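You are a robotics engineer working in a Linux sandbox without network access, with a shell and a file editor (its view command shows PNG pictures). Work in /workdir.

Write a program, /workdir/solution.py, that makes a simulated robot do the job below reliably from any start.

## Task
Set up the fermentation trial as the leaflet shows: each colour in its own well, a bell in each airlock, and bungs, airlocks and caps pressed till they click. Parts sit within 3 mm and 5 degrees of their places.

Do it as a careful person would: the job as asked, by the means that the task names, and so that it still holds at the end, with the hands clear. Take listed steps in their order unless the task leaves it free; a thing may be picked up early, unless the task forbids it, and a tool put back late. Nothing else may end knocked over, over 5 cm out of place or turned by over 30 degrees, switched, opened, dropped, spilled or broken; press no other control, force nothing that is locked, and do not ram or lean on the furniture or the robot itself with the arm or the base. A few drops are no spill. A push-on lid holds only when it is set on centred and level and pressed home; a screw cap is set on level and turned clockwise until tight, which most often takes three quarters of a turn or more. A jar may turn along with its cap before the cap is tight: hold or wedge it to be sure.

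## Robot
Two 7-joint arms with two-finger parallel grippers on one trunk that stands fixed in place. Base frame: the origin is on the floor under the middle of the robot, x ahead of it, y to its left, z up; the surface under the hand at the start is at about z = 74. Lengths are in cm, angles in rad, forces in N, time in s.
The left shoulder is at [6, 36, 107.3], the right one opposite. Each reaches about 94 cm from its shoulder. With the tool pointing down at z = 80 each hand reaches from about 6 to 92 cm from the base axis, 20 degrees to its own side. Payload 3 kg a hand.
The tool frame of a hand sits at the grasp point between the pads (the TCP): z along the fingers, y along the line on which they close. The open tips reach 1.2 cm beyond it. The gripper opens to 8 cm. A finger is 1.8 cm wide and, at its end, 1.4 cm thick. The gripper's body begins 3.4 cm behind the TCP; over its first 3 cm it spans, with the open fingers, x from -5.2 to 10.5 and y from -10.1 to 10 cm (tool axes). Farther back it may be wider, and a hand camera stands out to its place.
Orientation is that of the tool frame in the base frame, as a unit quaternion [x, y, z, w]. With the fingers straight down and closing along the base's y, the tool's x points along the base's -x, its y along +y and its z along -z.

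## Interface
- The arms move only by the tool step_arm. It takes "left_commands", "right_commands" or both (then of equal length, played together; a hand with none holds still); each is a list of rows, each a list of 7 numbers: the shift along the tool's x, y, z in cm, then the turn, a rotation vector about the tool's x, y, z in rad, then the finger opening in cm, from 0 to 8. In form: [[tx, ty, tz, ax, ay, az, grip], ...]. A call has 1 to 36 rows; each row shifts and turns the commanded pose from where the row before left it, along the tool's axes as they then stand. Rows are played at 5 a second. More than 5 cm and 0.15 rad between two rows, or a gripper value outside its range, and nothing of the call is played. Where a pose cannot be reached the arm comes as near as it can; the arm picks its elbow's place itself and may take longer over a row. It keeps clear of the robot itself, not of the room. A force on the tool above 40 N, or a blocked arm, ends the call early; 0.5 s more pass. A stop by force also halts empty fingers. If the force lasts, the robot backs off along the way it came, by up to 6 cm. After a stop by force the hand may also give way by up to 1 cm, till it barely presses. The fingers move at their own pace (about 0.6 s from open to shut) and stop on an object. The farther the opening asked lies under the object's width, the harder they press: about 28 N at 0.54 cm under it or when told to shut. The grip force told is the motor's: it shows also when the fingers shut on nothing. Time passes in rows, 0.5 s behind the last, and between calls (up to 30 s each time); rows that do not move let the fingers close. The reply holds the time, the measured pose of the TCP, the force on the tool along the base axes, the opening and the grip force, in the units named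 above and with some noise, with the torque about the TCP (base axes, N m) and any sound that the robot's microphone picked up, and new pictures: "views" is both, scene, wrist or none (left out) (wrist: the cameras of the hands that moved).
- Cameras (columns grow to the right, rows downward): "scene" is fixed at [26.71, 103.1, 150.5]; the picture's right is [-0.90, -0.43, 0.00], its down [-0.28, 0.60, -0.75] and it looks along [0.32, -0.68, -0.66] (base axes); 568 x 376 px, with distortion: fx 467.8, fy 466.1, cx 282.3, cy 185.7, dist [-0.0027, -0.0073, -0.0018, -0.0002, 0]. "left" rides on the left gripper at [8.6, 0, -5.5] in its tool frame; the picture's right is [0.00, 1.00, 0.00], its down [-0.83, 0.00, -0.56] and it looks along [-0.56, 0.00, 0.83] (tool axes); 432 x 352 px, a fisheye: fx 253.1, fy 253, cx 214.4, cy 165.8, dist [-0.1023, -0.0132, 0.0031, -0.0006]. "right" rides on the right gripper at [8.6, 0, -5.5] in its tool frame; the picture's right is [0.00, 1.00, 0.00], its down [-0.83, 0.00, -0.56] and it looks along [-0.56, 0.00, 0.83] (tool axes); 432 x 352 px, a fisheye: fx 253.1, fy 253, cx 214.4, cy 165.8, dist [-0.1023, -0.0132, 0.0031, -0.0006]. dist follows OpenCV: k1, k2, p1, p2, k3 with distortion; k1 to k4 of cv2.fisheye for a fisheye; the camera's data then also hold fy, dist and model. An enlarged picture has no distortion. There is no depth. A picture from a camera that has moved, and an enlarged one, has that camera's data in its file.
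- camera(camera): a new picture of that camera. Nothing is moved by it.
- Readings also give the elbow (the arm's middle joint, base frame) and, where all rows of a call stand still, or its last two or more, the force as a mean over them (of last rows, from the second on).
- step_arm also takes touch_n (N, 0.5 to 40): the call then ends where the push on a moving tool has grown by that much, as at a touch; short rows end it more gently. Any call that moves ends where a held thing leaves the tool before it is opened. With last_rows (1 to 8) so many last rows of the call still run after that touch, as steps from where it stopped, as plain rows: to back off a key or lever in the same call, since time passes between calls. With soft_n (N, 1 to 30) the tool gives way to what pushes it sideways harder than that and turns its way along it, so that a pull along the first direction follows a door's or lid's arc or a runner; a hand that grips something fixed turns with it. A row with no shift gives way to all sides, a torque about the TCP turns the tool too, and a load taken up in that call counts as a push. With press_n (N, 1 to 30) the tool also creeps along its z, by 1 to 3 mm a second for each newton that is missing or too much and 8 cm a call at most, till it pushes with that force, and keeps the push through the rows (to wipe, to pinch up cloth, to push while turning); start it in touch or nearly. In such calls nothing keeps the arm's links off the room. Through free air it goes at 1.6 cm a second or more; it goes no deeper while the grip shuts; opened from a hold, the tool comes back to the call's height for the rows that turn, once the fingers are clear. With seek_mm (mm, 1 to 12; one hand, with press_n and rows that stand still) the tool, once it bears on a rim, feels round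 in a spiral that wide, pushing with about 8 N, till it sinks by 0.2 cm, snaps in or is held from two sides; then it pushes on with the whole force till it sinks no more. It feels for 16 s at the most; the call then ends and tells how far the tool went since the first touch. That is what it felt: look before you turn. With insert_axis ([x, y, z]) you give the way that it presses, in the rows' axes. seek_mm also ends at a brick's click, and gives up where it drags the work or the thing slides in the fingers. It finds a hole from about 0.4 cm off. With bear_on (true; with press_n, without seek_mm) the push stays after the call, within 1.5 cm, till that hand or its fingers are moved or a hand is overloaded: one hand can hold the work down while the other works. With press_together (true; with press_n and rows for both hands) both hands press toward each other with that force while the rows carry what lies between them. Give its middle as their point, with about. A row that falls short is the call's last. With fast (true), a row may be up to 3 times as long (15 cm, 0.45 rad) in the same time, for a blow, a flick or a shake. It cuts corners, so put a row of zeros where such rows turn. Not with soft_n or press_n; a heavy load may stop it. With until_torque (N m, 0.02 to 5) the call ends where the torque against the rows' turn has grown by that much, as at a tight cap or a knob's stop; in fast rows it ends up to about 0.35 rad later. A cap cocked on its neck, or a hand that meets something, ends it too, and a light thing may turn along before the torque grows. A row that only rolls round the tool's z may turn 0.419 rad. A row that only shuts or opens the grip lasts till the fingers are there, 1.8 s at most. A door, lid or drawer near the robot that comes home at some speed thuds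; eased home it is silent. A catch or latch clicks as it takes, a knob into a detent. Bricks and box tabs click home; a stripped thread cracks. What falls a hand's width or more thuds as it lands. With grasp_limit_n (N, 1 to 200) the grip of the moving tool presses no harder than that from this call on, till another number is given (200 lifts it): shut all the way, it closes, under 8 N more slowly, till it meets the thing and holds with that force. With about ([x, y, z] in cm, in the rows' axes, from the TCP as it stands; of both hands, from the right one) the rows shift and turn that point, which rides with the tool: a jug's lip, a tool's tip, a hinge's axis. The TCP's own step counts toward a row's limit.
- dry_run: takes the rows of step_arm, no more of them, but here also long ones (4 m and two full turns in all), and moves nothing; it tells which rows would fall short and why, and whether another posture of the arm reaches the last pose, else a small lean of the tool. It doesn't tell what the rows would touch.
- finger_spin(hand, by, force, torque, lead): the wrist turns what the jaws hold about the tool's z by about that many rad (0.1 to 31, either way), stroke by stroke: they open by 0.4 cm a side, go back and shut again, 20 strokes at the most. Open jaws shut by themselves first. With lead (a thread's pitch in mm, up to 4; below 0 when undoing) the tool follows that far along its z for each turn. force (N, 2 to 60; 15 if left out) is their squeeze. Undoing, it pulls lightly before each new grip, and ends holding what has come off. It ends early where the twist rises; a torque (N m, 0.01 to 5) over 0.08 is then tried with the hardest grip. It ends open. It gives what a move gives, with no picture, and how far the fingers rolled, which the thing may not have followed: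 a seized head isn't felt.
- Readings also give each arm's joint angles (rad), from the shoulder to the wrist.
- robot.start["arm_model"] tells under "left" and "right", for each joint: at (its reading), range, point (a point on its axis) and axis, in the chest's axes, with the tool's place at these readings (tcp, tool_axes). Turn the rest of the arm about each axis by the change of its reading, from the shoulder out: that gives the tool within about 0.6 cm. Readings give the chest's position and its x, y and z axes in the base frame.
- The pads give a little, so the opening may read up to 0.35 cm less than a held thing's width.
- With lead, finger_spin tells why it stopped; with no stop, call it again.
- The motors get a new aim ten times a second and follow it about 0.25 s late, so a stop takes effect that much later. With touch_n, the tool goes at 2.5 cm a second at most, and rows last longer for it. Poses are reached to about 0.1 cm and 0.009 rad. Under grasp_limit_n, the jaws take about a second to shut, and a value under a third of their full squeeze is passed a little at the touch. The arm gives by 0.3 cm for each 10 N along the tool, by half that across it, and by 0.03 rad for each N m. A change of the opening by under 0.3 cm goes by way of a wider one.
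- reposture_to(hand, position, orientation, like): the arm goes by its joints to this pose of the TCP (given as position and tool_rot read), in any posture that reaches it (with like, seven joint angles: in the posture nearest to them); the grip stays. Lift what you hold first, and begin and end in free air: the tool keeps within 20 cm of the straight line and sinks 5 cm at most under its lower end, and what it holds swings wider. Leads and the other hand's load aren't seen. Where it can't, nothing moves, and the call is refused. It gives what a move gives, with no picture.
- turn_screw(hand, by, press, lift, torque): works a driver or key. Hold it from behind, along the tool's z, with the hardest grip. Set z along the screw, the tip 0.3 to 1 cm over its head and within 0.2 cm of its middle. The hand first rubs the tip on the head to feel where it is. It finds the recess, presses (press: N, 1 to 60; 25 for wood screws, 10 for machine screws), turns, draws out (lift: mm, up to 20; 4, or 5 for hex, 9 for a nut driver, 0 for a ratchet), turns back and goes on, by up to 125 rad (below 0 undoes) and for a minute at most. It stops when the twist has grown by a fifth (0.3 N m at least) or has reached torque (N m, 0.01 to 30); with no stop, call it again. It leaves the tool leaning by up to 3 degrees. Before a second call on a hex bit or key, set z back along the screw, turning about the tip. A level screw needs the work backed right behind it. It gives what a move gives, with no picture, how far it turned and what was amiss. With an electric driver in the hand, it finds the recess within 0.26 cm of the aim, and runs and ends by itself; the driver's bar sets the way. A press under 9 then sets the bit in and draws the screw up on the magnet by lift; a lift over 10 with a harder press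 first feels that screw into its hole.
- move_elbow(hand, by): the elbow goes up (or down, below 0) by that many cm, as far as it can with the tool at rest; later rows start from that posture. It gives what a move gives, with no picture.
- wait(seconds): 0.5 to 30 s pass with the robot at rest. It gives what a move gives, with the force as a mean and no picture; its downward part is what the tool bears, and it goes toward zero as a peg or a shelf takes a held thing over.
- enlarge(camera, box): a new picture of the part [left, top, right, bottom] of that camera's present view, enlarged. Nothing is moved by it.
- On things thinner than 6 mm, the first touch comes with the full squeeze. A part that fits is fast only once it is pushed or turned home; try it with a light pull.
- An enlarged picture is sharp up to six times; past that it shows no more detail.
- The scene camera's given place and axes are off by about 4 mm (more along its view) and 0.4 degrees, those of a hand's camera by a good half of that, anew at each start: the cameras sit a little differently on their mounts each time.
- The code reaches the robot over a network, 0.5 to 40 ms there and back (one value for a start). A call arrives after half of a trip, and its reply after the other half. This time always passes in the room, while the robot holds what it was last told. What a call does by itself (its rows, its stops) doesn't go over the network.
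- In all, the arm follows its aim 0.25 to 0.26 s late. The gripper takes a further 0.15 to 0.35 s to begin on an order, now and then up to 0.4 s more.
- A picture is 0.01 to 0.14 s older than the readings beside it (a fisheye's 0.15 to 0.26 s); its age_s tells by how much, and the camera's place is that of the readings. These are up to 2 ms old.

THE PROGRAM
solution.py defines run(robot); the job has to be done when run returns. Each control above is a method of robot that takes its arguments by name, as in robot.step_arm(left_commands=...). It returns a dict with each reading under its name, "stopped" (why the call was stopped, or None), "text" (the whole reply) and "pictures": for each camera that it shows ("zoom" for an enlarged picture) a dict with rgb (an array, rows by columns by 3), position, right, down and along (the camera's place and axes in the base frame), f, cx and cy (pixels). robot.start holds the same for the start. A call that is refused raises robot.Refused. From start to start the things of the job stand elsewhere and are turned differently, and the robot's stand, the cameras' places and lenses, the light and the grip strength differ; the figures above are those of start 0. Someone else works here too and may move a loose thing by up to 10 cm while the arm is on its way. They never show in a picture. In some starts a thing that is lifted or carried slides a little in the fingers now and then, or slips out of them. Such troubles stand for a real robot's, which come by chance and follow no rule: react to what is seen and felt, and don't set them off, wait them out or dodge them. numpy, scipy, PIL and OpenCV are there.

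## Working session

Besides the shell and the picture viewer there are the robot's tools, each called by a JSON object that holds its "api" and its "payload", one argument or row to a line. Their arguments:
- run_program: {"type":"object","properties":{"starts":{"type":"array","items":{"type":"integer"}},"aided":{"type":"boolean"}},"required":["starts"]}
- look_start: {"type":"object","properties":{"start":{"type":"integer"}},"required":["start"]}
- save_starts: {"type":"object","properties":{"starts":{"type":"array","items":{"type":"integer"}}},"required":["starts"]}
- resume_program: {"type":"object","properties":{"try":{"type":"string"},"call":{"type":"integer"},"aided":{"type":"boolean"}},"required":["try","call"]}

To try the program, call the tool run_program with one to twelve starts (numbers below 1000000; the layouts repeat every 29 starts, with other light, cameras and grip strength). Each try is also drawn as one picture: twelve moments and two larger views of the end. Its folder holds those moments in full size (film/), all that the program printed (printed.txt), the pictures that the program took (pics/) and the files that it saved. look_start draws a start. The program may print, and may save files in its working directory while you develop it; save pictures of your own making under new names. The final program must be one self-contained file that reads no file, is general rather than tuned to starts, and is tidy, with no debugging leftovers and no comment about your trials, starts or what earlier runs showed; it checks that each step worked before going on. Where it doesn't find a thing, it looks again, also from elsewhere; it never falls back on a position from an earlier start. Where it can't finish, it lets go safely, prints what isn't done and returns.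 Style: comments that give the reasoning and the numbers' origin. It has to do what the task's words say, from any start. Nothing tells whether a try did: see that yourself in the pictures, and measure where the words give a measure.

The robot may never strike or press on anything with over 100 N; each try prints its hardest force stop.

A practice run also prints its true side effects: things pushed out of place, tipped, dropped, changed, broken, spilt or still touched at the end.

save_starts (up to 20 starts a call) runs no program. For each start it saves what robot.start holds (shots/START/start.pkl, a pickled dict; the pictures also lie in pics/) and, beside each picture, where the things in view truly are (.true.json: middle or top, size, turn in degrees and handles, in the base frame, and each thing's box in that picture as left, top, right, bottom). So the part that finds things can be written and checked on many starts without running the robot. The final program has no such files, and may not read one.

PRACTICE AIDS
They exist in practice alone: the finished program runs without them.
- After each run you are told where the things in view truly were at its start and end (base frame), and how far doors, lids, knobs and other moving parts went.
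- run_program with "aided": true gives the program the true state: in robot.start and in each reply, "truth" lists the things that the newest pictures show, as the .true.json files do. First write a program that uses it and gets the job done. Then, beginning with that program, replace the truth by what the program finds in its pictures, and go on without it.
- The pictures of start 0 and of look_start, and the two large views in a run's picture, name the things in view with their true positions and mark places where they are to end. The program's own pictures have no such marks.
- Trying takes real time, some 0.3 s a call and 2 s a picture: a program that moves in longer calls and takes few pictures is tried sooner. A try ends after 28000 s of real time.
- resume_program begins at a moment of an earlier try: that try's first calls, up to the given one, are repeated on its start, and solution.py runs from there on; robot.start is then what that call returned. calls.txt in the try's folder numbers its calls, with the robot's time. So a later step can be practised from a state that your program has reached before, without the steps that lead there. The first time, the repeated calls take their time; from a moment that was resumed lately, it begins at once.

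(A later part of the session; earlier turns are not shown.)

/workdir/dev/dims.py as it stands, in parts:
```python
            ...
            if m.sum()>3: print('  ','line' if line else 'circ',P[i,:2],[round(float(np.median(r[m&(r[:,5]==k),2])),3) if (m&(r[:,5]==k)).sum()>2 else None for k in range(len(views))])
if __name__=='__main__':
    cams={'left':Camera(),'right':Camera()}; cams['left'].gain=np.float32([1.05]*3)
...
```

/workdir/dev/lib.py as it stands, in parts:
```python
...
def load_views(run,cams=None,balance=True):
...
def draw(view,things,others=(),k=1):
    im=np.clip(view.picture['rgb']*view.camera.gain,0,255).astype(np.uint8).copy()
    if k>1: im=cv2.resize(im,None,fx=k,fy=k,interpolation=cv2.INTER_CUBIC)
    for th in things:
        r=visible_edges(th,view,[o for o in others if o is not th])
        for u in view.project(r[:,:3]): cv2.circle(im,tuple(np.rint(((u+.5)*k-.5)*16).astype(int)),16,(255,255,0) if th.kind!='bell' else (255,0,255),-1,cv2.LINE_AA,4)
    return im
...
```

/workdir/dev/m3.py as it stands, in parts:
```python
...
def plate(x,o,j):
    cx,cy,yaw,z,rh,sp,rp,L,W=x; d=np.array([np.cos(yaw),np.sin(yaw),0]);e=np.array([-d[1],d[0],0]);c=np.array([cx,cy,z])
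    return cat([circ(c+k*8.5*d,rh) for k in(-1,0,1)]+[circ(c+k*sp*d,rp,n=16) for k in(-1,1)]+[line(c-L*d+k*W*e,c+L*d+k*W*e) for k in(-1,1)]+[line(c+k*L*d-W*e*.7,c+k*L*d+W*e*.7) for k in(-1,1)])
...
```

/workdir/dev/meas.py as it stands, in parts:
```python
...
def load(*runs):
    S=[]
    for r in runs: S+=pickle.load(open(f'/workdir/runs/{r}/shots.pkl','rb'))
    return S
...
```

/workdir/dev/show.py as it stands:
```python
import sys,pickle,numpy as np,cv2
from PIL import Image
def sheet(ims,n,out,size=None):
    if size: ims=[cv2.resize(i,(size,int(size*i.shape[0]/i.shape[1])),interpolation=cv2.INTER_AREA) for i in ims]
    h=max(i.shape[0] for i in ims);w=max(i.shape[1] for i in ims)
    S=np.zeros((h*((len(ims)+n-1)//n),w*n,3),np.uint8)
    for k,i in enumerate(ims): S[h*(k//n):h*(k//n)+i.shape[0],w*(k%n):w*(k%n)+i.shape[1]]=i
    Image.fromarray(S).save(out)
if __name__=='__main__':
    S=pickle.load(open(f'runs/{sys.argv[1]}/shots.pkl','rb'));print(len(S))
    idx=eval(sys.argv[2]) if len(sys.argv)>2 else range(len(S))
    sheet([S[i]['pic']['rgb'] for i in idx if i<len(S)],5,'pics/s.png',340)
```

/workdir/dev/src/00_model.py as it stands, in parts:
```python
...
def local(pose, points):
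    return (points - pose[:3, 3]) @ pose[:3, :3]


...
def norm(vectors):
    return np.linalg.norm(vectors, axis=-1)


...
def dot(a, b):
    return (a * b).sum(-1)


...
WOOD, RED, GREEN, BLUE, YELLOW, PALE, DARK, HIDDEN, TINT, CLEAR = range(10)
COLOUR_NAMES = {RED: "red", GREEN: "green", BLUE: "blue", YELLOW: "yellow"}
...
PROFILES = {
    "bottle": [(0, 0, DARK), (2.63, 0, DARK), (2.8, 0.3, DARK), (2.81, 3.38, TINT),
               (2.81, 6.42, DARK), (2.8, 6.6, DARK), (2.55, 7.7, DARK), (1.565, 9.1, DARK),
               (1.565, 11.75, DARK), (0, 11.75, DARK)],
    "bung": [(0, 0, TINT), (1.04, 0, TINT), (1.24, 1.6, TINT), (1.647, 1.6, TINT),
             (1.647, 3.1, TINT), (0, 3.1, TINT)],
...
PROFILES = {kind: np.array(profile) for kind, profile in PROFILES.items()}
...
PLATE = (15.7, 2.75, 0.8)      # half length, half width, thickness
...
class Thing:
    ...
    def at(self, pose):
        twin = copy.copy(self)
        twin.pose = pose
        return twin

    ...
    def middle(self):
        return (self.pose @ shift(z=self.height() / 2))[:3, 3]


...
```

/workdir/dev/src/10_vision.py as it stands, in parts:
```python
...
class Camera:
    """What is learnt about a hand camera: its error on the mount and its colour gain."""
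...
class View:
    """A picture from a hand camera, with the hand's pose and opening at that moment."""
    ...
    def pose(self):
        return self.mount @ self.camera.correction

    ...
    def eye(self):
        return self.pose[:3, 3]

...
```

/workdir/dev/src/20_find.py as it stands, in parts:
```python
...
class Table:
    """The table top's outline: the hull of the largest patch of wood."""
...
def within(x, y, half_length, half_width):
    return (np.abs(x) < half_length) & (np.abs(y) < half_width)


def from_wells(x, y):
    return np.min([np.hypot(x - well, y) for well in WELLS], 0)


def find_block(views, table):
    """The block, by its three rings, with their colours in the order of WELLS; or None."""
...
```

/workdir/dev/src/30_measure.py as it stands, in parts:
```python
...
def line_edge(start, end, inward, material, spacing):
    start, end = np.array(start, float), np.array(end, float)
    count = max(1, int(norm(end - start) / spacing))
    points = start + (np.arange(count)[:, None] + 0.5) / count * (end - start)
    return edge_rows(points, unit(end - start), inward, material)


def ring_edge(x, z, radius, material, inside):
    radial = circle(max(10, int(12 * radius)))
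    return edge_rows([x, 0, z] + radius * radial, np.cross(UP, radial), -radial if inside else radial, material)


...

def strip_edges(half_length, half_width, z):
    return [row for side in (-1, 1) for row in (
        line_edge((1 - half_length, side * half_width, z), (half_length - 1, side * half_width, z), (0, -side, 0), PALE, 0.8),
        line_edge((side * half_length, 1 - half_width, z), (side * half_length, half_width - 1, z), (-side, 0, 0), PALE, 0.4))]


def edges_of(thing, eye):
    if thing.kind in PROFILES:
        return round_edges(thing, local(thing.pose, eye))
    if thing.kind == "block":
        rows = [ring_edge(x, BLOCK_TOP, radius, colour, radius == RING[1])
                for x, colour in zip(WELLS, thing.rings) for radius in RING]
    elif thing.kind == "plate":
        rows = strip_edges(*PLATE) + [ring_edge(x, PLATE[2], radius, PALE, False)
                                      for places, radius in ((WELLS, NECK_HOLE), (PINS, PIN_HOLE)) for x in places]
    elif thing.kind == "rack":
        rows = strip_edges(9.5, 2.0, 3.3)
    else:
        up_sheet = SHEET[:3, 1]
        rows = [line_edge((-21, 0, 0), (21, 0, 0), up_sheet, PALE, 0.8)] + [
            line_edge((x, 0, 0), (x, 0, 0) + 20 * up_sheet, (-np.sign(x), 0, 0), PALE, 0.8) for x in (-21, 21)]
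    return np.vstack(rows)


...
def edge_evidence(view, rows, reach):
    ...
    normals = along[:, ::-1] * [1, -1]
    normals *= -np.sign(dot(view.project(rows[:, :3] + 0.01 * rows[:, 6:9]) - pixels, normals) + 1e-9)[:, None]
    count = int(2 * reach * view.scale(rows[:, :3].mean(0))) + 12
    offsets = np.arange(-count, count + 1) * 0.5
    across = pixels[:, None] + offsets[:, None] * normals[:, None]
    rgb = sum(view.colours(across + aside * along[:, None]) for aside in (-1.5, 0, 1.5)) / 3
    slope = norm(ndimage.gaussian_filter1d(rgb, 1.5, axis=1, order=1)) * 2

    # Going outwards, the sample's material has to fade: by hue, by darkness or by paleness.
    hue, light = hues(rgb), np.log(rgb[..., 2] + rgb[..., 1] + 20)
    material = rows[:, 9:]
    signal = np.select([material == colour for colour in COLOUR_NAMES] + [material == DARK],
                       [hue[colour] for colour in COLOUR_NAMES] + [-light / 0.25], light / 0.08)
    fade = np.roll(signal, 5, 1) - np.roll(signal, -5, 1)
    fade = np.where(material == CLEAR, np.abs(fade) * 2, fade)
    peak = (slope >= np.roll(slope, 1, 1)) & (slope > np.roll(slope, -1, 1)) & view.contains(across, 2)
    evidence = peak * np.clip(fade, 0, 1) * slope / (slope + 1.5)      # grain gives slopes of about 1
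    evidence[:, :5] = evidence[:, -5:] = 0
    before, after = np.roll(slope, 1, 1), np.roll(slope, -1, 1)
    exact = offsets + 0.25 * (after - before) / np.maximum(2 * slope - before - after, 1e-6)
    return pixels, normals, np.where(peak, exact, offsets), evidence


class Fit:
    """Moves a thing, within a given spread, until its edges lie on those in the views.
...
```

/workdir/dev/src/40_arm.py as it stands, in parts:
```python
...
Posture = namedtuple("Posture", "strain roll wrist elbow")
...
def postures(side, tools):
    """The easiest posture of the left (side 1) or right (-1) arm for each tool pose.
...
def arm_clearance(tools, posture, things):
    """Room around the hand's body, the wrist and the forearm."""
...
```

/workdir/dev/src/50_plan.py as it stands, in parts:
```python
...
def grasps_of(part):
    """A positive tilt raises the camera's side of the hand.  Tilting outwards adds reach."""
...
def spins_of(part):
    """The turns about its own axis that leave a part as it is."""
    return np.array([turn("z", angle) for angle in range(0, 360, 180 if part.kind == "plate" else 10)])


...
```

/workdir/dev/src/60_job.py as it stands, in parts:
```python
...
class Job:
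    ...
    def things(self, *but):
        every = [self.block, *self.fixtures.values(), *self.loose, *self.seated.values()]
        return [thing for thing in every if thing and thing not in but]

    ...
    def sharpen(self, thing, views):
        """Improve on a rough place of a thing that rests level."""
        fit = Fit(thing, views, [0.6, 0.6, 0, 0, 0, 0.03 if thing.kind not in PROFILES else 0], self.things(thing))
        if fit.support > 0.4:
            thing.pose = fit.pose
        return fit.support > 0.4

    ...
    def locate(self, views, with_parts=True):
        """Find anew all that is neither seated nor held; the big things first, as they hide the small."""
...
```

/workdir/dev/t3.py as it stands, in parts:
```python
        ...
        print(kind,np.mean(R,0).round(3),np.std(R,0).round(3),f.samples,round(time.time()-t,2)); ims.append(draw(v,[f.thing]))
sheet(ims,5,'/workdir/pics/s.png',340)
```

```bash
cd /workdir; grep -E '^(PICK|Trouble|The |  \[|    t|    grip| \[)' runs/017_start0/printed.txt | tr -s ' ' | sed -E 's/stop stopped in row ([0-9]+).*/STOP\1/; s/heard None//; s/stop None//' | cut -c1-170 | sed -n '42,175p'
```

```text
PICK t345 plate at [ 46. -20. 74.4] left cost 1.0 tilt -0 final True roll -1.7
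 [29] t354 pick plate sup 1.00/158 d [ 0.05 -0.02 0. ] r [ 0. -0. 0.001] at [ 46.05 -20.02 74.4 ]
 t358 left {'touch_n': 3.5} left [-0. 0.1 0.06] F [0.3, 0.0, 0.7] open 7.31  STOP2
 grip 5.45
 [30] t368 measure_held plate sup 0.59/83 d [ 0.04 0.08 -0.04] r [-0.004 -0.023 -0.008] at [58.45 17.01 91.12]
 [31] t368 seat block sup 0.94/17 d [ 0.04 -0. 0.01] r [-0. -0. -0.001] at [65.63 20.01 79.92]
 t374 left {'touch_n': 7} left [-0.02 -0.1 -1.16] F [-0.5, 0.4, -0.2] open 5.45  STOP16
 t392 left {'press_n': 8, 'seek_mm': 4} left [ 0.05 -0.02 0.69] F [-1.1, -0.2, 7.9] open 5.47  
 [32] t398 inspect plate sup 1.00/123 d [-0.03 0.03 0.02] r [ 0.002 -0.001 -0. ] at [65.6 20.04 84.24]
PICK t398 green bung at [66.5 39.3 75.6] left cost 2.8 tilt -30 final True roll -2.3
 [34] t404 pick green bung sup 0.89/71 d [0.15 0.25 0.01] r [-0.001 -0. -0. ] at [66.68 39.53 75.56]
 t408 left {'touch_n': 3.5} left [-0.01 0.1 -0.01] F [0.8, -0.7, 0.3] open 4.96  
 grip 3.17
 [35] t416 measure_held green bung sup 0.97/64 d [0.08 0.06 0. ] r [ 0.001 -0.038 -0. ] at [65.76 20.05 92.3 ]
 [36] t416 seat green bottle sup 0.95/38 d [-0. 0.12 0.01] r [-0.001 0. -0. ] at [65.61 20.14 80.71]
 t421 left {'touch_n': 10} left [-0.01 0.08 -0.81] F [-1.0, -0.1, -0.4] open 3.17 heard snap STOP15
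 [37] t425 inspect green bung sup 1.00/54 d [-0.03 -0.09 0.05] r [ 0.001 -0.001 0. ] at [65.58 20.05 86.59]
PICK t425 blue bung at [70.9 45.7 75.6] left cost 0.4 tilt -0 final True roll -2.2
 [39] t432 pick blue bung sup 0.94/63 d [-0.03 0.01 0.01] r [-0. -0.001 -0. ] at [70.84 45.75 75.56]
 t436 left {'touch_n': 3.5} left [-0. 0.08 -0.03] F [-0.6, -0.2, 0.4] open 4.95  
 grip 3.11
 [40] t445 measure_held blue bung sup 0.82/50 d [ 0.03 0.07 -0.03] r [-0.001 -0.003 0. ] at [65.59 11.61 92.23]
 [41] t445 seat blue bottle sup 0.74/38 d [0.07 0.08 0. ] r [ 0. -0. -0.] at [65.69 11.57 80.71]
 t450 left {'touch_n': 10} left [ 0.03 0.07 -0.85] F [0.2, -0.1, 1.3] open 3.11 heard snap STOP14
 [42] t454 inspect blue bung sup 1.00/54 d [-0.04 -0.06 0.04] r [ 0.001 -0. 0. ] at [65.64 11.51 86.57]
PICK t454 red bung at [55.3 27.1 75.6] left cost 1.5 tilt -10 final True roll 1.4
 [44] t463 pick red bung sup 0.88/67 d [0.04 0.12 0. ] r [ 0. -0. -0.] at [55.32 27.24 75.55]
 t466 left {'touch_n': 3.5} left [-0.07 0.08 0.07] F [-0.6, 0.5, 0.7] open 5.02  
 grip 3.23
 [45] t475 measure_held red bung sup 0.83/53 d [-0.02 -0.01 -0.02] r [ 0.004 -0.005 -0.001] at [65.65 28.51 92.3 ]
 [46] t475 seat red bottle sup 0.79/38 d [-0.11 0.02 0.01] r [ 0. -0. -0.] at [65.49 28.54 80.7 ]
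 t480 left {'touch_n': 10} left [-0. -0.03 -0.84] F [0.2, 0.1, 0.7] open 3.22 heard snap STOP14
 [47] t484 inspect red bung sup 1.00/54 d [0.03 0.04 0.03] r [ 0.001 -0. 0. ] at [65.52 28.58 86.55]
PICK t484 green airlock at [66.3 -0.1 77.7] right cost 2.6 tilt -20 final True roll -1.9
 [49] t499 pick green airlock sup 0.91/158 d [-0.19 -0.02 -0.06] r [0.002 0.002 0. ] at [66.13 -0.13 77.62]
 t503 right {'touch_n': 3.5} left [0.15 0.08 0.04] F [-0.4, -0.5, 1.0] open 5.01  
 grip 3.27
 [50] t511 measure_held green airlock sup 0.84/153 d [ 0.07 0.08 -0.14] r [ 0.007 0.007 -0.002] at [65.51 20.11 95.76]
 [51] t511 seat green bung sup 1.00/54 d [-0.24 -0.07 -0.01] r [0. 0. 0.] at [65.37 20.06 86.53]
 t516 right {'touch_n': 10} left [-0.12 0.06 -0.82] F [-0.6, -0.2, 0.9] open 3.27 heard snap, pop STOP18
 [52] t521 inspect green airlock sup 0.85/155 d [ 0.17 0.07 -0.11] r [ 0.008 -0.005 0. ] at [65.53 20.13 89.48]
PICK t521 blue airlock at [71.5 -2.9 77.7] left cost 1.0 tilt -0 final True roll 0.2
 [54] t540 pick blue airlock sup 0.97/155 d [ 0.34 0.28 -0.06] r [-0.001 -0.004 0. ] at [71.82 -2.65 77.62]
 t544 left {'touch_n': 3.5} left [-0.03 0.1 0.2 ] F [0.0, -0.6, 0.1] open 5.02  
 grip 3.21
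 [55] t552 measure_held blue airlock sup 0.92/117 d [-0.05 0.08 0.01] r [-0.003 -0.003 0. ] at [65.66 11.62 95.52]
 [56] t552 seat blue bung sup 1.00/54 d [-0.01 -0.02 0.02] r [-0. 0. -0.] at [65.68 11.55 86.55]
 t558 left {'touch_n': 10} left [-0.01 0.09 -0.7 ] F [-1.0, 0.4, 0.5] open 3.21 heard snap STOP18
 [57] t562 inspect blue airlock sup 0.88/155 d [-0.03 -0.02 -0.09] r [-0.009 -0.007 -0. ] at [65.65 11.53 89.52]
PICK t562 red airlock at [50.9 17.3 77.7] left cost 0.8 tilt -0 final True roll -0.3
 [59] t569 pick red airlock sup 0.98/155 d [ 0.23 0.09 -0.08] r [-0.003 -0.003 0. ] at [51.13 17.38 77.6 ]
 t573 left {'touch_n': 3.5} left [0.09 0.05 0.1 ] F [0.3, -0.7, 0.3] open 5.0  
 grip 3.25
 [60] t582 measure_held red airlock sup 0.87/119 d [-0.04 0.1 0. ] r [-0.001 -0.005 -0. ] at [65.63 28.48 95.78]
 [61] t582 seat red bung sup 1.00/54 d [ 0.07 0.01 -0. ] r [-0. -0. 0.] at [65.56 28.54 86.52]
 t587 left {'touch_n': 10} left [-0. -0.11 -0.77] F [0.1, -1.1, 1.2] open 3.25 heard snap STOP18
 [62] t591 inspect red airlock sup 0.89/155 d [ 0.07 -0.01 -0.09] r [-0.008 -0.006 -0. ] at [65.63 28.53 89.48]
PICK t591 yellow bell at [ 57. -22.5 75.4] left cost 0.3 tilt -10 final True roll -0.6
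 [64] t600 pick yellow bell sup 1.00/51 d [ 0.24 0.22 -0. ] r [-0. 0. 0.] at [ 57.22 -22.25 75.45]
 t604 left {'touch_n': 3.5} left [0.02 0.07 0.16] F [-0.6, 0.0, -0.2] open 3.94  
 grip 2.16
 [65] t613 measure_held yellow bell sup 1.00/39 d [-0.04 0.11 -0. ] r [-0.003 -0.004 0.001] at [65.42 20.1 98.79]
 [66] t613 seat green airlock sup 0.87/155 d [ 0.34 -0.02 -0.03] r [-0.001 -0.001 0. ] at [65.71 20.04 89.55]
 t617 left {'touch_n': 2.5} left [ 0.04 -0.07 0.01] F [0.1, 0.3, 0.5] open 2.16  
 [67] t622 inspect yellow bell sup 0.41/51 d [0.01 0.03 0.05] r [ 0.002 0.002 -0. ] at [65.72 20.06 90.93]
PICK t622 yellow bell at [43.8 -6. 75.4] left cost 0.4 tilt -0 final True roll 0.8
 [69] t629 pick yellow bell sup 1.00/51 d [0.36 0.12 0. ] r [ 0. -0. -0.] at [44.17 -5.85 75.45]
 t633 left {'touch_n': 3.5} left [0.07 0.08 0.07] F [-0.1, -0.4, 0.2] open 3.96  
 grip 2.17
 [70] t641 measure_held yellow bell sup 1.00/32 d [ 0.04 0.01 -0.02] r [-0.004 0.01 -0. ] at [65.47 11.5 98.66]
 [71] t641 seat blue airlock sup 0.90/155 d [-0.11 0.04 -0.04] r [ 0.001 -0.002 0. ] at [65.57 11.59 89.56]
 t645 left {'touch_n': 2.5} left [-0.1 0.08 -0.07] F [-0.8, -0.5, 0.5] open 2.17  
 [72] t650 inspect yellow bell sup 0.39/51 d [ 0.13 -0.05 0.05] r [-0.001 0.002 0. ] at [65.71 11.54 90.94]
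PICK t650 yellow bell at [39. -6.2 75.4] left cost 0.2 tilt -0 final True roll 1.1
 [74] t657 pick yellow bell sup 1.00/51 d [ 0.16 0.09 -0. ] r [ 0. -0. 0.] at [39.13 -6.08 75.45]
 t661 left {'touch_n': 3.5} left [-0.04 -0.06 -0.03] F [0.7, 0.4, -0.8] open 3.97  
 grip 2.14
 [75] t670 measure_held yellow bell sup 1.00/31 d [ 0.01 0. -0.04] r [-0.001 0.001 -0. ] at [65.52 28.55 98.62]
 [76] t670 seat red airlock sup 0.88/155 d [-0.05 0.07 -0.03] r [ 0.002 -0.001 0. ] at [65.51 28.61 89.55]
 t674 left {'touch_n': 2.5} left [-0.01 -0.06 -0.01] F [0.0, 0.1, 0.2] open 2.14  
 [77] t678 inspect yellow bell sup 0.47/51 d [0.03 0.09 0.06] r [-0.006 0.004 0. ] at [65.55 28.71 90.93]
PICK t678 green cap at [ 68.7 -29.5 74.7] right cost 1.1 tilt 20 final True roll -0.5
 [79] t691 pick green cap sup 1.00/63 d [0.04 0.1 0.03] r [-0. -0. -0.] at [ 68.76 -29.43 74.73]
 t695 right {'touch_n': 3.5} left [0.12 0.12 0.02] F [-0.3, 0.6, -0.1] open 5.75  
 grip 4.02
 [80] t707 measure_held green cap sup 0.98/52 d [-0.05 -0.01 0.02] r [0.001 0.007 0. ] at [63.56 18.1 97.85]
 [81] t707 seat green airlock sup 0.89/149 d [-0.12 -0.04 -0. ] r [0. 0. 0.] at [65.59 20.01 89.55]
 t712 right {'touch_n': 20} left [-0.04 -0.14 -1.34] F [-1.4, -2.2, 17.3] open 4.02 heard snap 
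Trouble: the right arm stopped short (None).
PICK t717 blue cap at [54.9 -5.3 74.7] left cost 0.2 tilt -0 final True roll -0.7
 [83] t733 pick blue cap sup 1.00/63 d [ 0.19 0.15 -0.01] r [ 0.001 -0. 0. ] at [55.05 -5.12 74.69]
 t737 left {'touch_n': 3.5} left [ 0.12 0.01 -0. ] F [0.5, 0.0, 0.6] open 5.84  
 grip 3.92
 [84] t745 measure_held blue cap sup 0.96/48 d [-0.03 0.11 0. ] r [-0.003 0.002 -0. ] at [65.68 11.65 97.78]
 [85] t745 seat blue airlock sup 0.90/146 d [ 0.04 0.01 -0.02] r [-0.001 0. -0. ] at [65.61 11.6 89.55]
 t750 left {'touch_n': 20} left [-0.09 0.06 -1.36] F [-0.2, -0.4, 1.0] open 3.92 heard snap STOP14
 [86] t754 inspect blue cap sup 1.00/63 d [ 0.07 -0.01 0.06] r [-0.001 -0.001 -0. ] at [65.69 11.59 93.23]
PICK t754 red cap at [42.7 10.1 74.7] left cost 0.4 tilt 10 final True roll -0.4
 [88] t761 pick red cap sup 1.00/63 d [0.15 0.05 0.02] r [ 0. -0. -0.] at [42.87 10.18 74.72]
 t765 left {'touch_n': 3.5} left [ 0. -0.04 -0.02] F [-0.2, 0.7, -0.2] open 5.8  
 grip 4.02
 [89] t774 measure_held red cap sup 0.98/51 d [-0.05 0.08 0.04] r [-0.003 -0.008 -0.001] at [67.57 26.35 97.92]
 [90] t774 seat red airlock sup 0.92/151 d [ 0.05 -0.02 -0.01] r [-0.001 0.001 0. ] at [65.57 28.6 89.54]
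 t779 left {'touch_n': 20} left [-0.04 0.03 -1.32] F [0.2, 0.0, 1.9] open 4.02 heard snap STOP14
 [91] t783 inspect red cap sup 1.00/63 d [-0.05 -0.04 0.08] r [ 0.021 -0.005 -0. ] at [65.52 28.57 93.24]
Trouble: the cap of the green well is not in sight.
 [92] t856 sharpen block sup 0.76/682 d [-0.04 -0.04 0. ] r [-0. -0. 0.] at [65.59 19.97 79.92]
 [93] t856 sharpen leaflet sup 0.99/422 d [ 0.03 -0.61 0. ] r [ 0. -0. 0.007] at [ 87.53 12.89 114. ]
 [94] t856 sharpen rack sup 0.88/289 d [ 0.28 -0.06 -0. ] r [0. 0. 0.003] at [ 76.28 -12.06 75.65]
 [95] LOCATE 0 
Trouble: the cap of the green well is not in sight.
 [96] t927 sharpen block sup 0.68/971 d [-0.07 -0.04 0. ] r [-0. 0. -0.001] at [65.52 19.93 79.92]
 [97] t927 sharpen leaflet sup 0.98/872 d [ 0.06 -0.36 0. ] r [ 0. -0. 0.013] at [ 87.56 12.64 114. ]
 [98] t927 sharpen rack sup 0.87/434 d [ 0.08 -0.19 -0. ] r [ 0. 0. -0.006] at [ 76.08 -12.19 75.65]
 [99] LOCATE 0 
Trouble: the cap of the green well is not in sight.
 [100] t1008 sharpen block sup 0.75/689 d [ 0.08 0.05 -0. ] r [-0. -0. 0.] at [65.6 19.98 79.92]
 [101] t1008 sharpen leaflet sup 0.99/418 d [ 0.05 -0.6 0. ] r [ 0. -0. 0.007] at [ 87.55 12.9 114. ]
 [102] t1008 sharpen rack sup 0.79/289 d [ 0.29 -0.07 -0. ] r [0. 0. 0.003] at [ 76.29 -12.07 75.65]
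 [103] LOCATE 0 
Trouble: the cap of the green well is not in sight.
 [104] t1082 sharpen block sup 0.69/967 d [-0.09 -0.07 0. ] r [-0. 0. 0.] at [65.51 19.91 79.92]
 [105] t1082 sharpen leaflet sup 0.98/871 d [0.04 0.15 0. ] r [ 0. -0. 0.013] at [ 87.54 12.65 114. ]
 [106] t1082 sharpen rack sup 0.86/434 d [ 0.08 -0.22 -0. ] r [ 0. 0. -0.005] at [ 76.08 -12.22 75.65]
 [107] LOCATE 0 
Trouble: the cap of the green well is not in sight.
 [108] t1162 sharpen block sup 0.74/699 d [0.09 0.07 0. ] r [-0. -0. -0.] at [65.6 19.98 79.92]
 [109] t1162 sharpen leaflet sup 0.99/413 d [ 0.05 -0.6 0. ] r [ 0. -0. 0.007] at [ 87.55 12.9 114. ]
 [110] t1162 sharpen rack sup 0.93/289 d [ 0.27 -0.07 -0. ] r [0. 0. 0.003] at [ 76.27 -12.07 75.65]
 [111] LOCATE 0 
Trouble: the cap of the green well is not in sight.
 [112] t1233 sharpen block sup 0.69/974 d [-0.08 -0.06 0. ] r [-0. 0. 0.001] at [65.52 19.92 79.92]
 [113] t1233 sharpen leaflet sup 0.98/866 d [0.06 0.15 0. ] r [ 0. -0. 0.014] at [ 87.56 12.65 114. ]
 [114] t1233 sharpen rack sup 0.85/435 d [ 0.09 -0.23 -0. ] r [ 0. 0. -0.003] at [ 76.09 -12.23 75.65]
```

View /workdir/runs/017_start0/film.png

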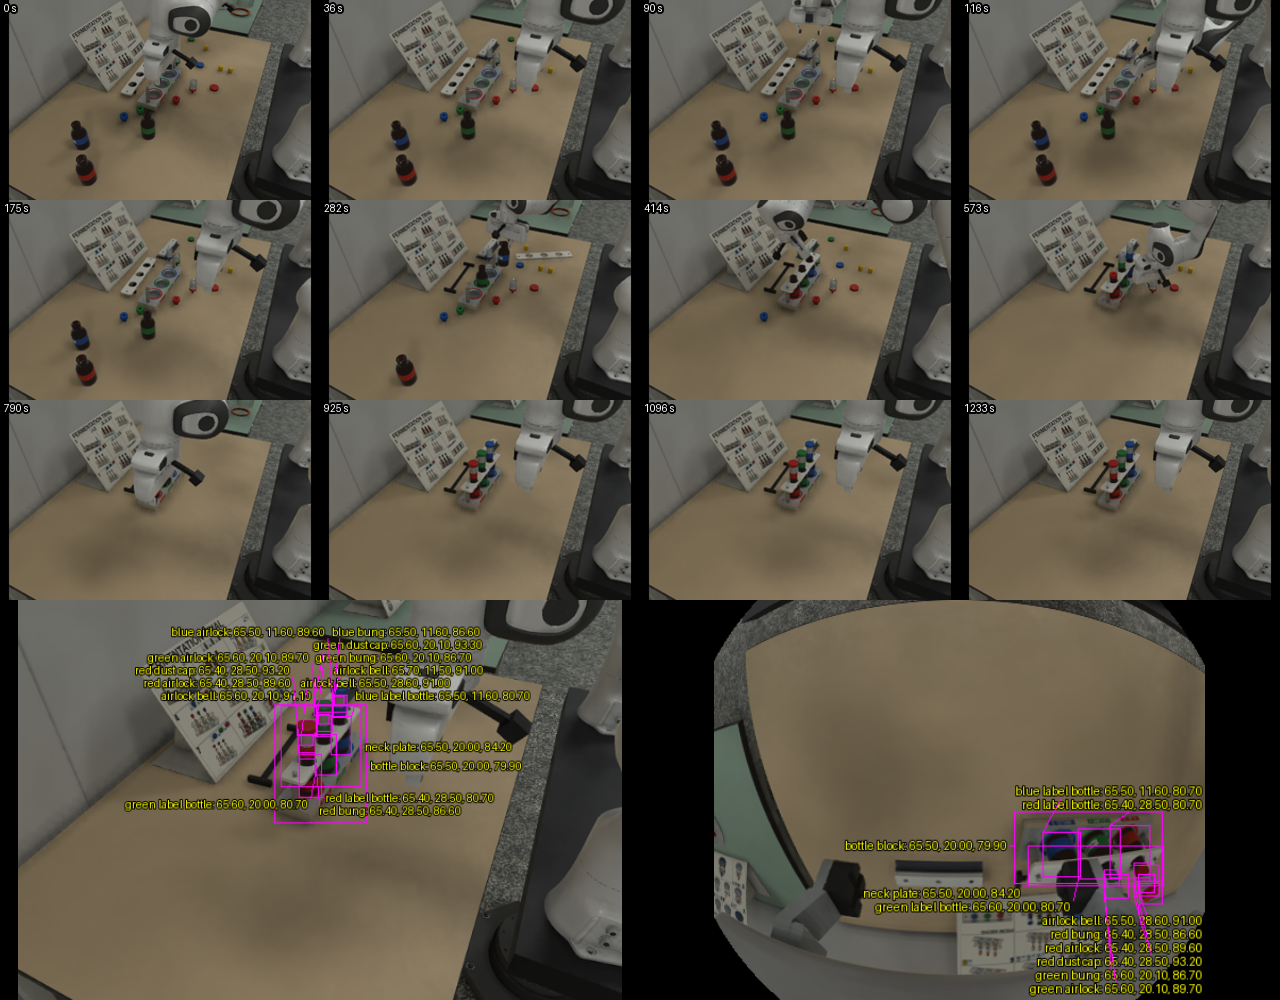

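```bash
cd /workdir/dev; cat > lv.py <<'E'
# view log entries: python lv.py RUN i j k ...
from lib import *
def th(d):
    t=Thing(d['kind'],d['colour'],d['pose']); t.rings=d['rings']; return t
def vw(v):
    c=Camera(); c.correction=v['corr']; c.gain=v['gain']; p=dict(v['pic']); p['rgb']=cv2.imdecode(np.frombuffer(p['rgb'],np.uint8),1)
    return View(p,c,v['tool'],v['opening'])
def log(run): return pickle.load(open(glob.glob(f'/workdir/runs/{run}*/log.pkl')[0],'rb'))
if __name__=='__main__':
    L=log(sys.argv[1]); ims=[]
    for a in sys.argv[2:]:
        i,_,sub=a.partition(':'); e=L[int(i)]
        vs=[vw(v) for v in e['views']]
        if sub: vs=[vs[int(k)] for k in sub.split(',')]
        for v in vs:
            if e['type']=='fit': im=draw(v,[th(e['thing']).at(e['pose'])],[th(o) for o in e['others']])
            else: im=draw(v,[th(o) for o in e['things'] if o['kind'] in PROFILES or o['kind'] in('block','plate','rack','leaflet')])
            cv2.putText(im,a,(5,20),0,.6,(255,255,255),2); ims.append(im)
    n=min(len(ims),3 if len(ims)<=6 else 4); sheet(ims,n,'/workdir/pics/s.png',480 if len(ims)<=6 else 380)
E
cat > cl.sh <<'E'
#!/bin/bash
# condensed log
grep -E '^(PICK|Trouble|The |Not |END|  \[|    t|    grip| \[|.*Error|<run)' /workdir/runs/$1*/printed.txt | tr -s ' ' | sed -E 's/stop stopped in row ([0-9]+).*/STOP\1/; s/heard None//; s/stop None//' | cut -c1-${2:-170}
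E
chmod +x cl.sh; python lv.py 017 25 26 30 31 50 51
```

```text
(no output)
```

View /workdir/pics/s.png

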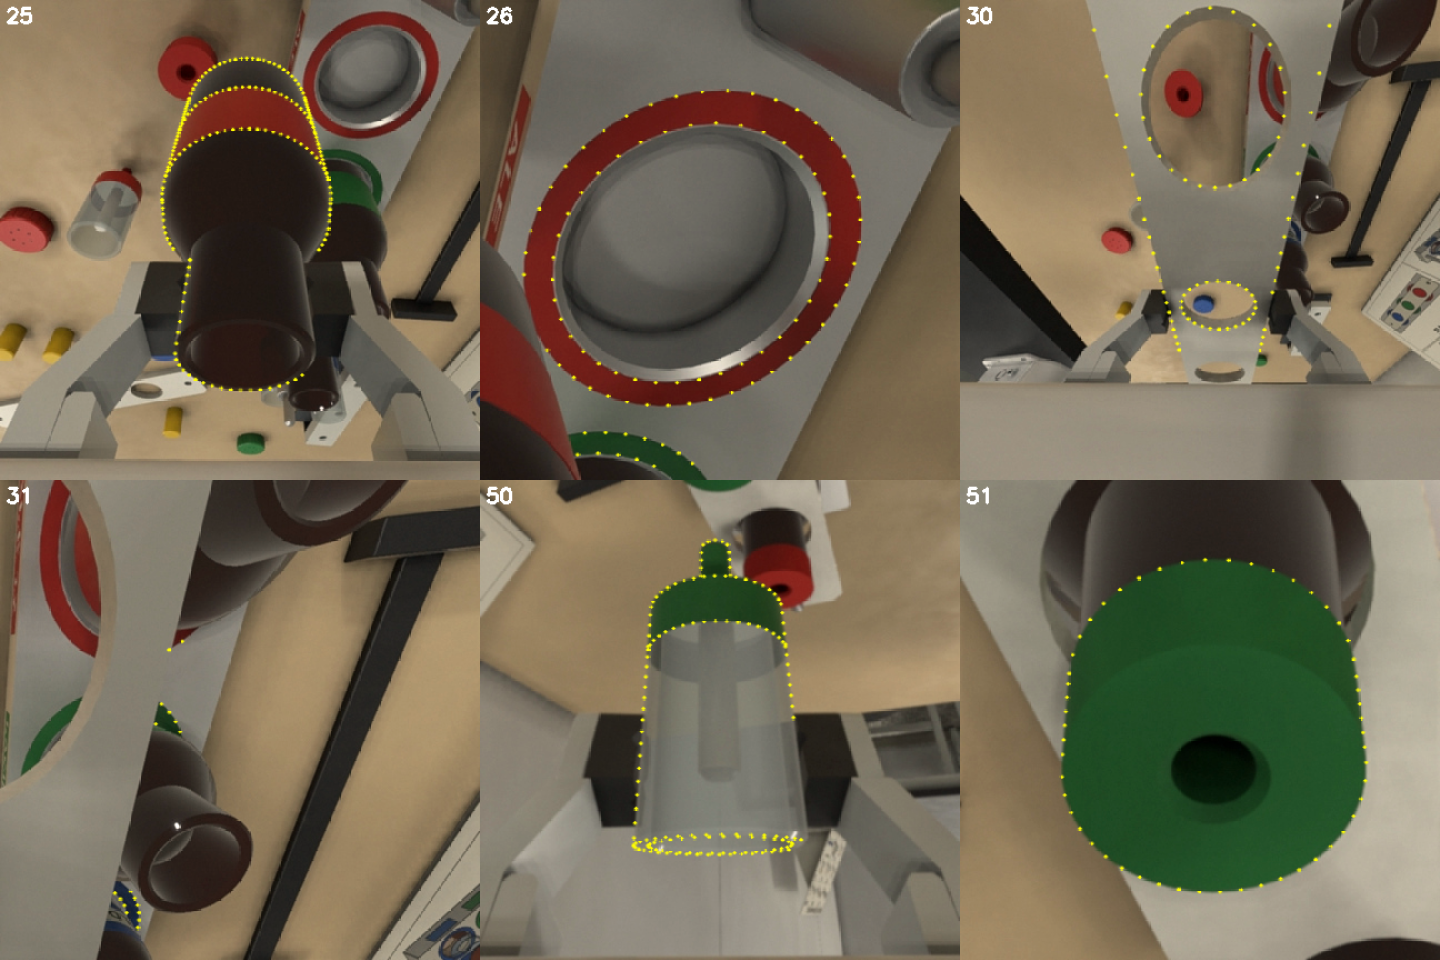

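```bash
cd /workdir/dev; cat > t5.py <<'E'
from lib import *
class FakeRobot:
    def __init__(s,st): s.start=pickle.load(open(f'/workdir/shots/{st}/start.pkl','rb'))
def getjob(st):
    job=Job(FakeRobot(st)); V=load_views(f'011_start{st}')
    for a in job.arms: a.roll=0
    job.table=Table(V); job.block=find_block(V,job.table); job.sharpen(job.block,V); job.locate(V); return job
if __name__=='__main__':
  for st in (2,17):
    job=getjob(st); plate=job.loose[0]
    for g in grasps_of(plate):
        tilt=np.degrees(np.arcsin(np.hypot(*g.pose[:2,2])))
        if g.final or tilt<25: continue
        for arm in job.arms:
            tools=plate.pose@spins_of(plate)@g.pose; p=postures(arm.side,tools)
            for k in range(2):
                if tools[k][0,2]>0: print(st,arm.name,round(tilt),tools[k][:3,3].round(1),p.strain[k].round(2),norm(p.wrist[k]-[6,36*arm.side,107.3]).round(1),[(t.kind,arm_clearance(tools[k:k+1],Posture(*(v[k:k+1] for v in p)),[t]).round(1)[0]) for t in job.things() if arm_clearance(tools[k:k+1],Posture(*(v[k:k+1] for v in p)),[t])<2])
E
python t5.py 2>&1 | sed 's/np.float64//g'
```

```text
2 left 30 [89.2  1.6 77.2] inf 77.7 []
2 right 30 [89.2  1.6 77.2] inf 79.3 []
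2 left 40 [89.1  1.6 77.2] inf 76.6 [('airlock', (1.3))]
2 right 40 [89.1  1.6 77.2] inf 78.2 [('block', (1.2)), ('airlock', (1.3))]
2 left 30 [89.2 10.1 77.2] inf 73.9 [('airlock', (1.1))]
2 right 30 [89.2 10.1 77.2] inf 84.0 [('airlock', (1.1))]
2 left 40 [89.1 10.1 77.2] 1.36 70.3 [('block', (1.2)), ('airlock', (0.0))]
2 right 40 [89.1 10.1 77.2] inf 82.9 [('airlock', (0.0))]
17 left 30 [89.   7.8 77.2] inf 74.8 [('block', (1.8))]
17 right 30 [89.   7.8 77.2] inf 82.3 [('block', (1.8))]
17 left 40 [88.9  7.8 77.2] 1.73 70.9 [('block', (0.5))]
17 right 40 [88.9  7.8 77.2] inf 81.2 [('block', (0.5))]
17 left 30 [88.8 16.3 77.2] 0.69 69.4 [('block', (0.0)), ('bung', (1.5))]
17 right 30 [88.8 16.3 77.2] inf 87.3 [('block', (0.0)), ('bung', (1.5))]
17 left 40 [88.8 16.3 77.2] 0.56 68.7 [('block', (-0.7)), ('bung', (0.7))]
17 right 40 [88.8 16.3 77.2] inf 86.3 [('block', (-0.7)), ('bung', (0.7))]
```

```bash
cd /workdir/dev; python - <<'E'
p='src/30_measure.py'; s=open(p).read()
s=s.replace('''def strip_edges(half_length, half_width, z):
    return [row for side in (-1, 1) for row in (
        line_edge((1 - half_length, side * half_width, z), (half_length - 1, side * half_width, z), (0, -side, 0), PALE, 0.8),
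        line_edge((side * half_length, 1 - half_width, z), (side * half_length, half_width - 1, z), (-side, 0, 0), PALE, 0.4))]
''','''def strip_edges(half_length, half_width, z):
    x, y = half_length, half_width
    return [row for side in (-1, 1) for row in (
        line_edge((1 - x, side * y, z), (x - 1, side * y, z), (0, -side, 0), PALE, 0.6),
        line_edge((side * x, 1 - y, z), (side * x, y - 1, z), (-side, 0, 0), PALE, 0.4))]


def plate_edges(eye):
    """The plate's outlines: upper edges where a wall faces away from the eye, else lower ones."""
    rows = np.vstack(strip_edges(*PLATE) + [ring_edge(x, PLATE[2], NECK_HOLE, PALE, False) for x in WELLS])
    facing = dot(rows[:, 6:9], eye - rows[:, :3]) < 0
    rows[facing, 2] = 0
    # A hole's lower edge shows only where the sight passes through its upper opening.
    top = rows[:, :3] + (eye - rows[:, :3]) * PLATE[2] / max(eye[2], 1)
    covered = facing & within(top[:, 0], top[:, 1], *PLATE[:2]) & (from_wells(top[:, 0], top[:, 1]) > NECK_HOLE)
    return rows[~covered]
''')
s=s.replace('''    if thing.kind == "block":
        rows = [ring_edge''','''    if thing.kind == "plate":
        return plate_edges(local(thing.pose, eye))
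    if thing.kind == "block":
        rows = [ring_edge''')
s=s.replace('''    elif thing.kind == "plate":
        rows = strip_edges(*PLATE) + [ring_edge(x, PLATE[2], radius, PALE, False)
                                      for places, radius in ((WELLS, NECK_HOLE), (PINS, PIN_HOLE)) for x in places]
''','')
s=s.replace('''    signal = np.select([material == colour for colour in COLOUR_NAMES] + [material == DARK],
                       [hue[colour] for colour in COLOUR_NAMES] + [-light / 0.25], light / 0.08)
    fade = np.roll(signal, 5, 1) - np.roll(signal, -5, 1)
    fade = np.where(material == CLEAR, np.abs(fade) * 2, fade)
''','''
    def fall(signal):
        return np.roll(signal, 5, 1) - np.roll(signal, -5, 1)

    fade = np.select([material == colour for colour in COLOUR_NAMES] + [material == DARK, material == CLEAR],
                     [fall(hue[colour]) for colour in COLOUR_NAMES] + [-fall(light) / 0.25, np.abs(fall(light)) / 0.04],
                     np.maximum(fall(light) / 0.08, -fall(hue[WOOD]) / 0.5))
''').replace('''    # Going outwards, the sample's material has to fade: by hue, by darkness or by paleness.
''','''    # Going outwards, the sample's material has to fade: by hue, by darkness or by paleness.
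    # A pale thing in the hand's shadow is darker than the table, but still greyer.
''')
open(p,'w').write(s)
E
cat > rf.py <<'E'
# refit log entries: python rf.py RUN i j k
from lv import *
np.set_printoptions(suppress=True,linewidth=200)
L=log(sys.argv[1]); ims=[]
for a in sys.argv[2:]:
    e=L[int(a)]; vs=[vw(v) for v in e['views']]; sp=list(e['spread'])
    if e['who']=='measure_held': sp[1]=0.12
    f=Fit(th(e['thing']),vs,sp,[th(o) for o in e['others']],e['frame'])
    print(a,e['who'],f.thing,f'was {e["support"]:.2f} now {f.support:.2f}/{f.samples}',f.state[:3].round(2),f.state[3:].round(3),f.thing.middle().round(2))
    im=draw(vs[0],[f.thing],[th(o) for o in e['others']]); cv2.putText(im,a,(5,20),0,.6,(255,255,255),2); ims.append(im)
sheet(ims,3 if len(ims)<=6 else 4,'/workdir/pics/s.png',440 if len(ims)<=6 else 340)
E
python rf.py 017 15 20 35 55 60 65 80 84 | cut -c1-150; python rf.py 017 11 12 30 32 25 50
```

```text
15 measure_held green bottle was 0.83 now 0.85/192 [ 0.01  0.12 -0.03] [ 0.003  0.005 -0.   ] [63.75 14.43 87.02]
20 measure_held blue bottle was 0.86 now 0.88/181 [-0.02  0.14  0.02] [ 0.003 -0.002  0.001] [60.53  6.34 86.74]
35 measure_held green bung was 0.97 now 0.98/66 [0.08 0.06 0.01] [ 0.002 -0.039 -0.001] [65.76 20.04 92.29]
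55 measure_held blue airlock was 0.92 now 0.92/117 [-0.04  0.09  0.01] [-0.003 -0.004  0.   ] [65.66 11.63 95.53]
60 measure_held red airlock was 0.87 now 0.91/117 [-0.04  0.1   0.  ] [-0.001 -0.005 -0.   ] [65.63 28.48 95.79]
65 measure_held yellow bell was 1.00 now 1.00/39 [-0.03  0.12 -0.01] [-0.001 -0.01   0.   ] [65.41 20.1  98.79]
80 measure_held green cap was 0.98 now 0.98/53 [-0.05 -0.01  0.03] [0.    0.004 0.   ] [63.55 18.09 97.84]
84 measure_held blue cap was 0.96 now 0.94/48 [-0.06  0.12  0.03] [ 0.    -0.006 -0.   ] [65.71 11.63 97.75]
11 pick plate was 1.00 now 0.94/168 [0.27 0.16 0.05] [ 0. -0.  0.] [78.9  17.5  76.05]
12 measure_held plate was 0.69 now 0.82/94 [ 0.01  0.06 -0.02] [-0.     0.001 -0.003] [ 46.06 -20.04  81.49]
30 measure_held plate was 0.59 now 0.86/93 [ 0.03  0.12 -0.08] [-0.002 -0.003 -0.001] [58.49 17.02 91.16]
32 inspect plate was 1.00 now 1.00/123 [-0.03  0.07  0.07] [ 0.002 -0.005 -0.   ] [65.59 20.08 84.29]
25 measure_held red bottle was 0.76 now 0.76/187 [ 0.09  0.13 -0.06] [ 0.011  0.004 -0.   ] [58.81 27.46 87.18]
50 measure_held green airlock was 0.84 now 0.83/154 [-0.06  0.07 -0.01] [ 0.004  0.048 -0.002] [65.54 20.16 95.68]
```

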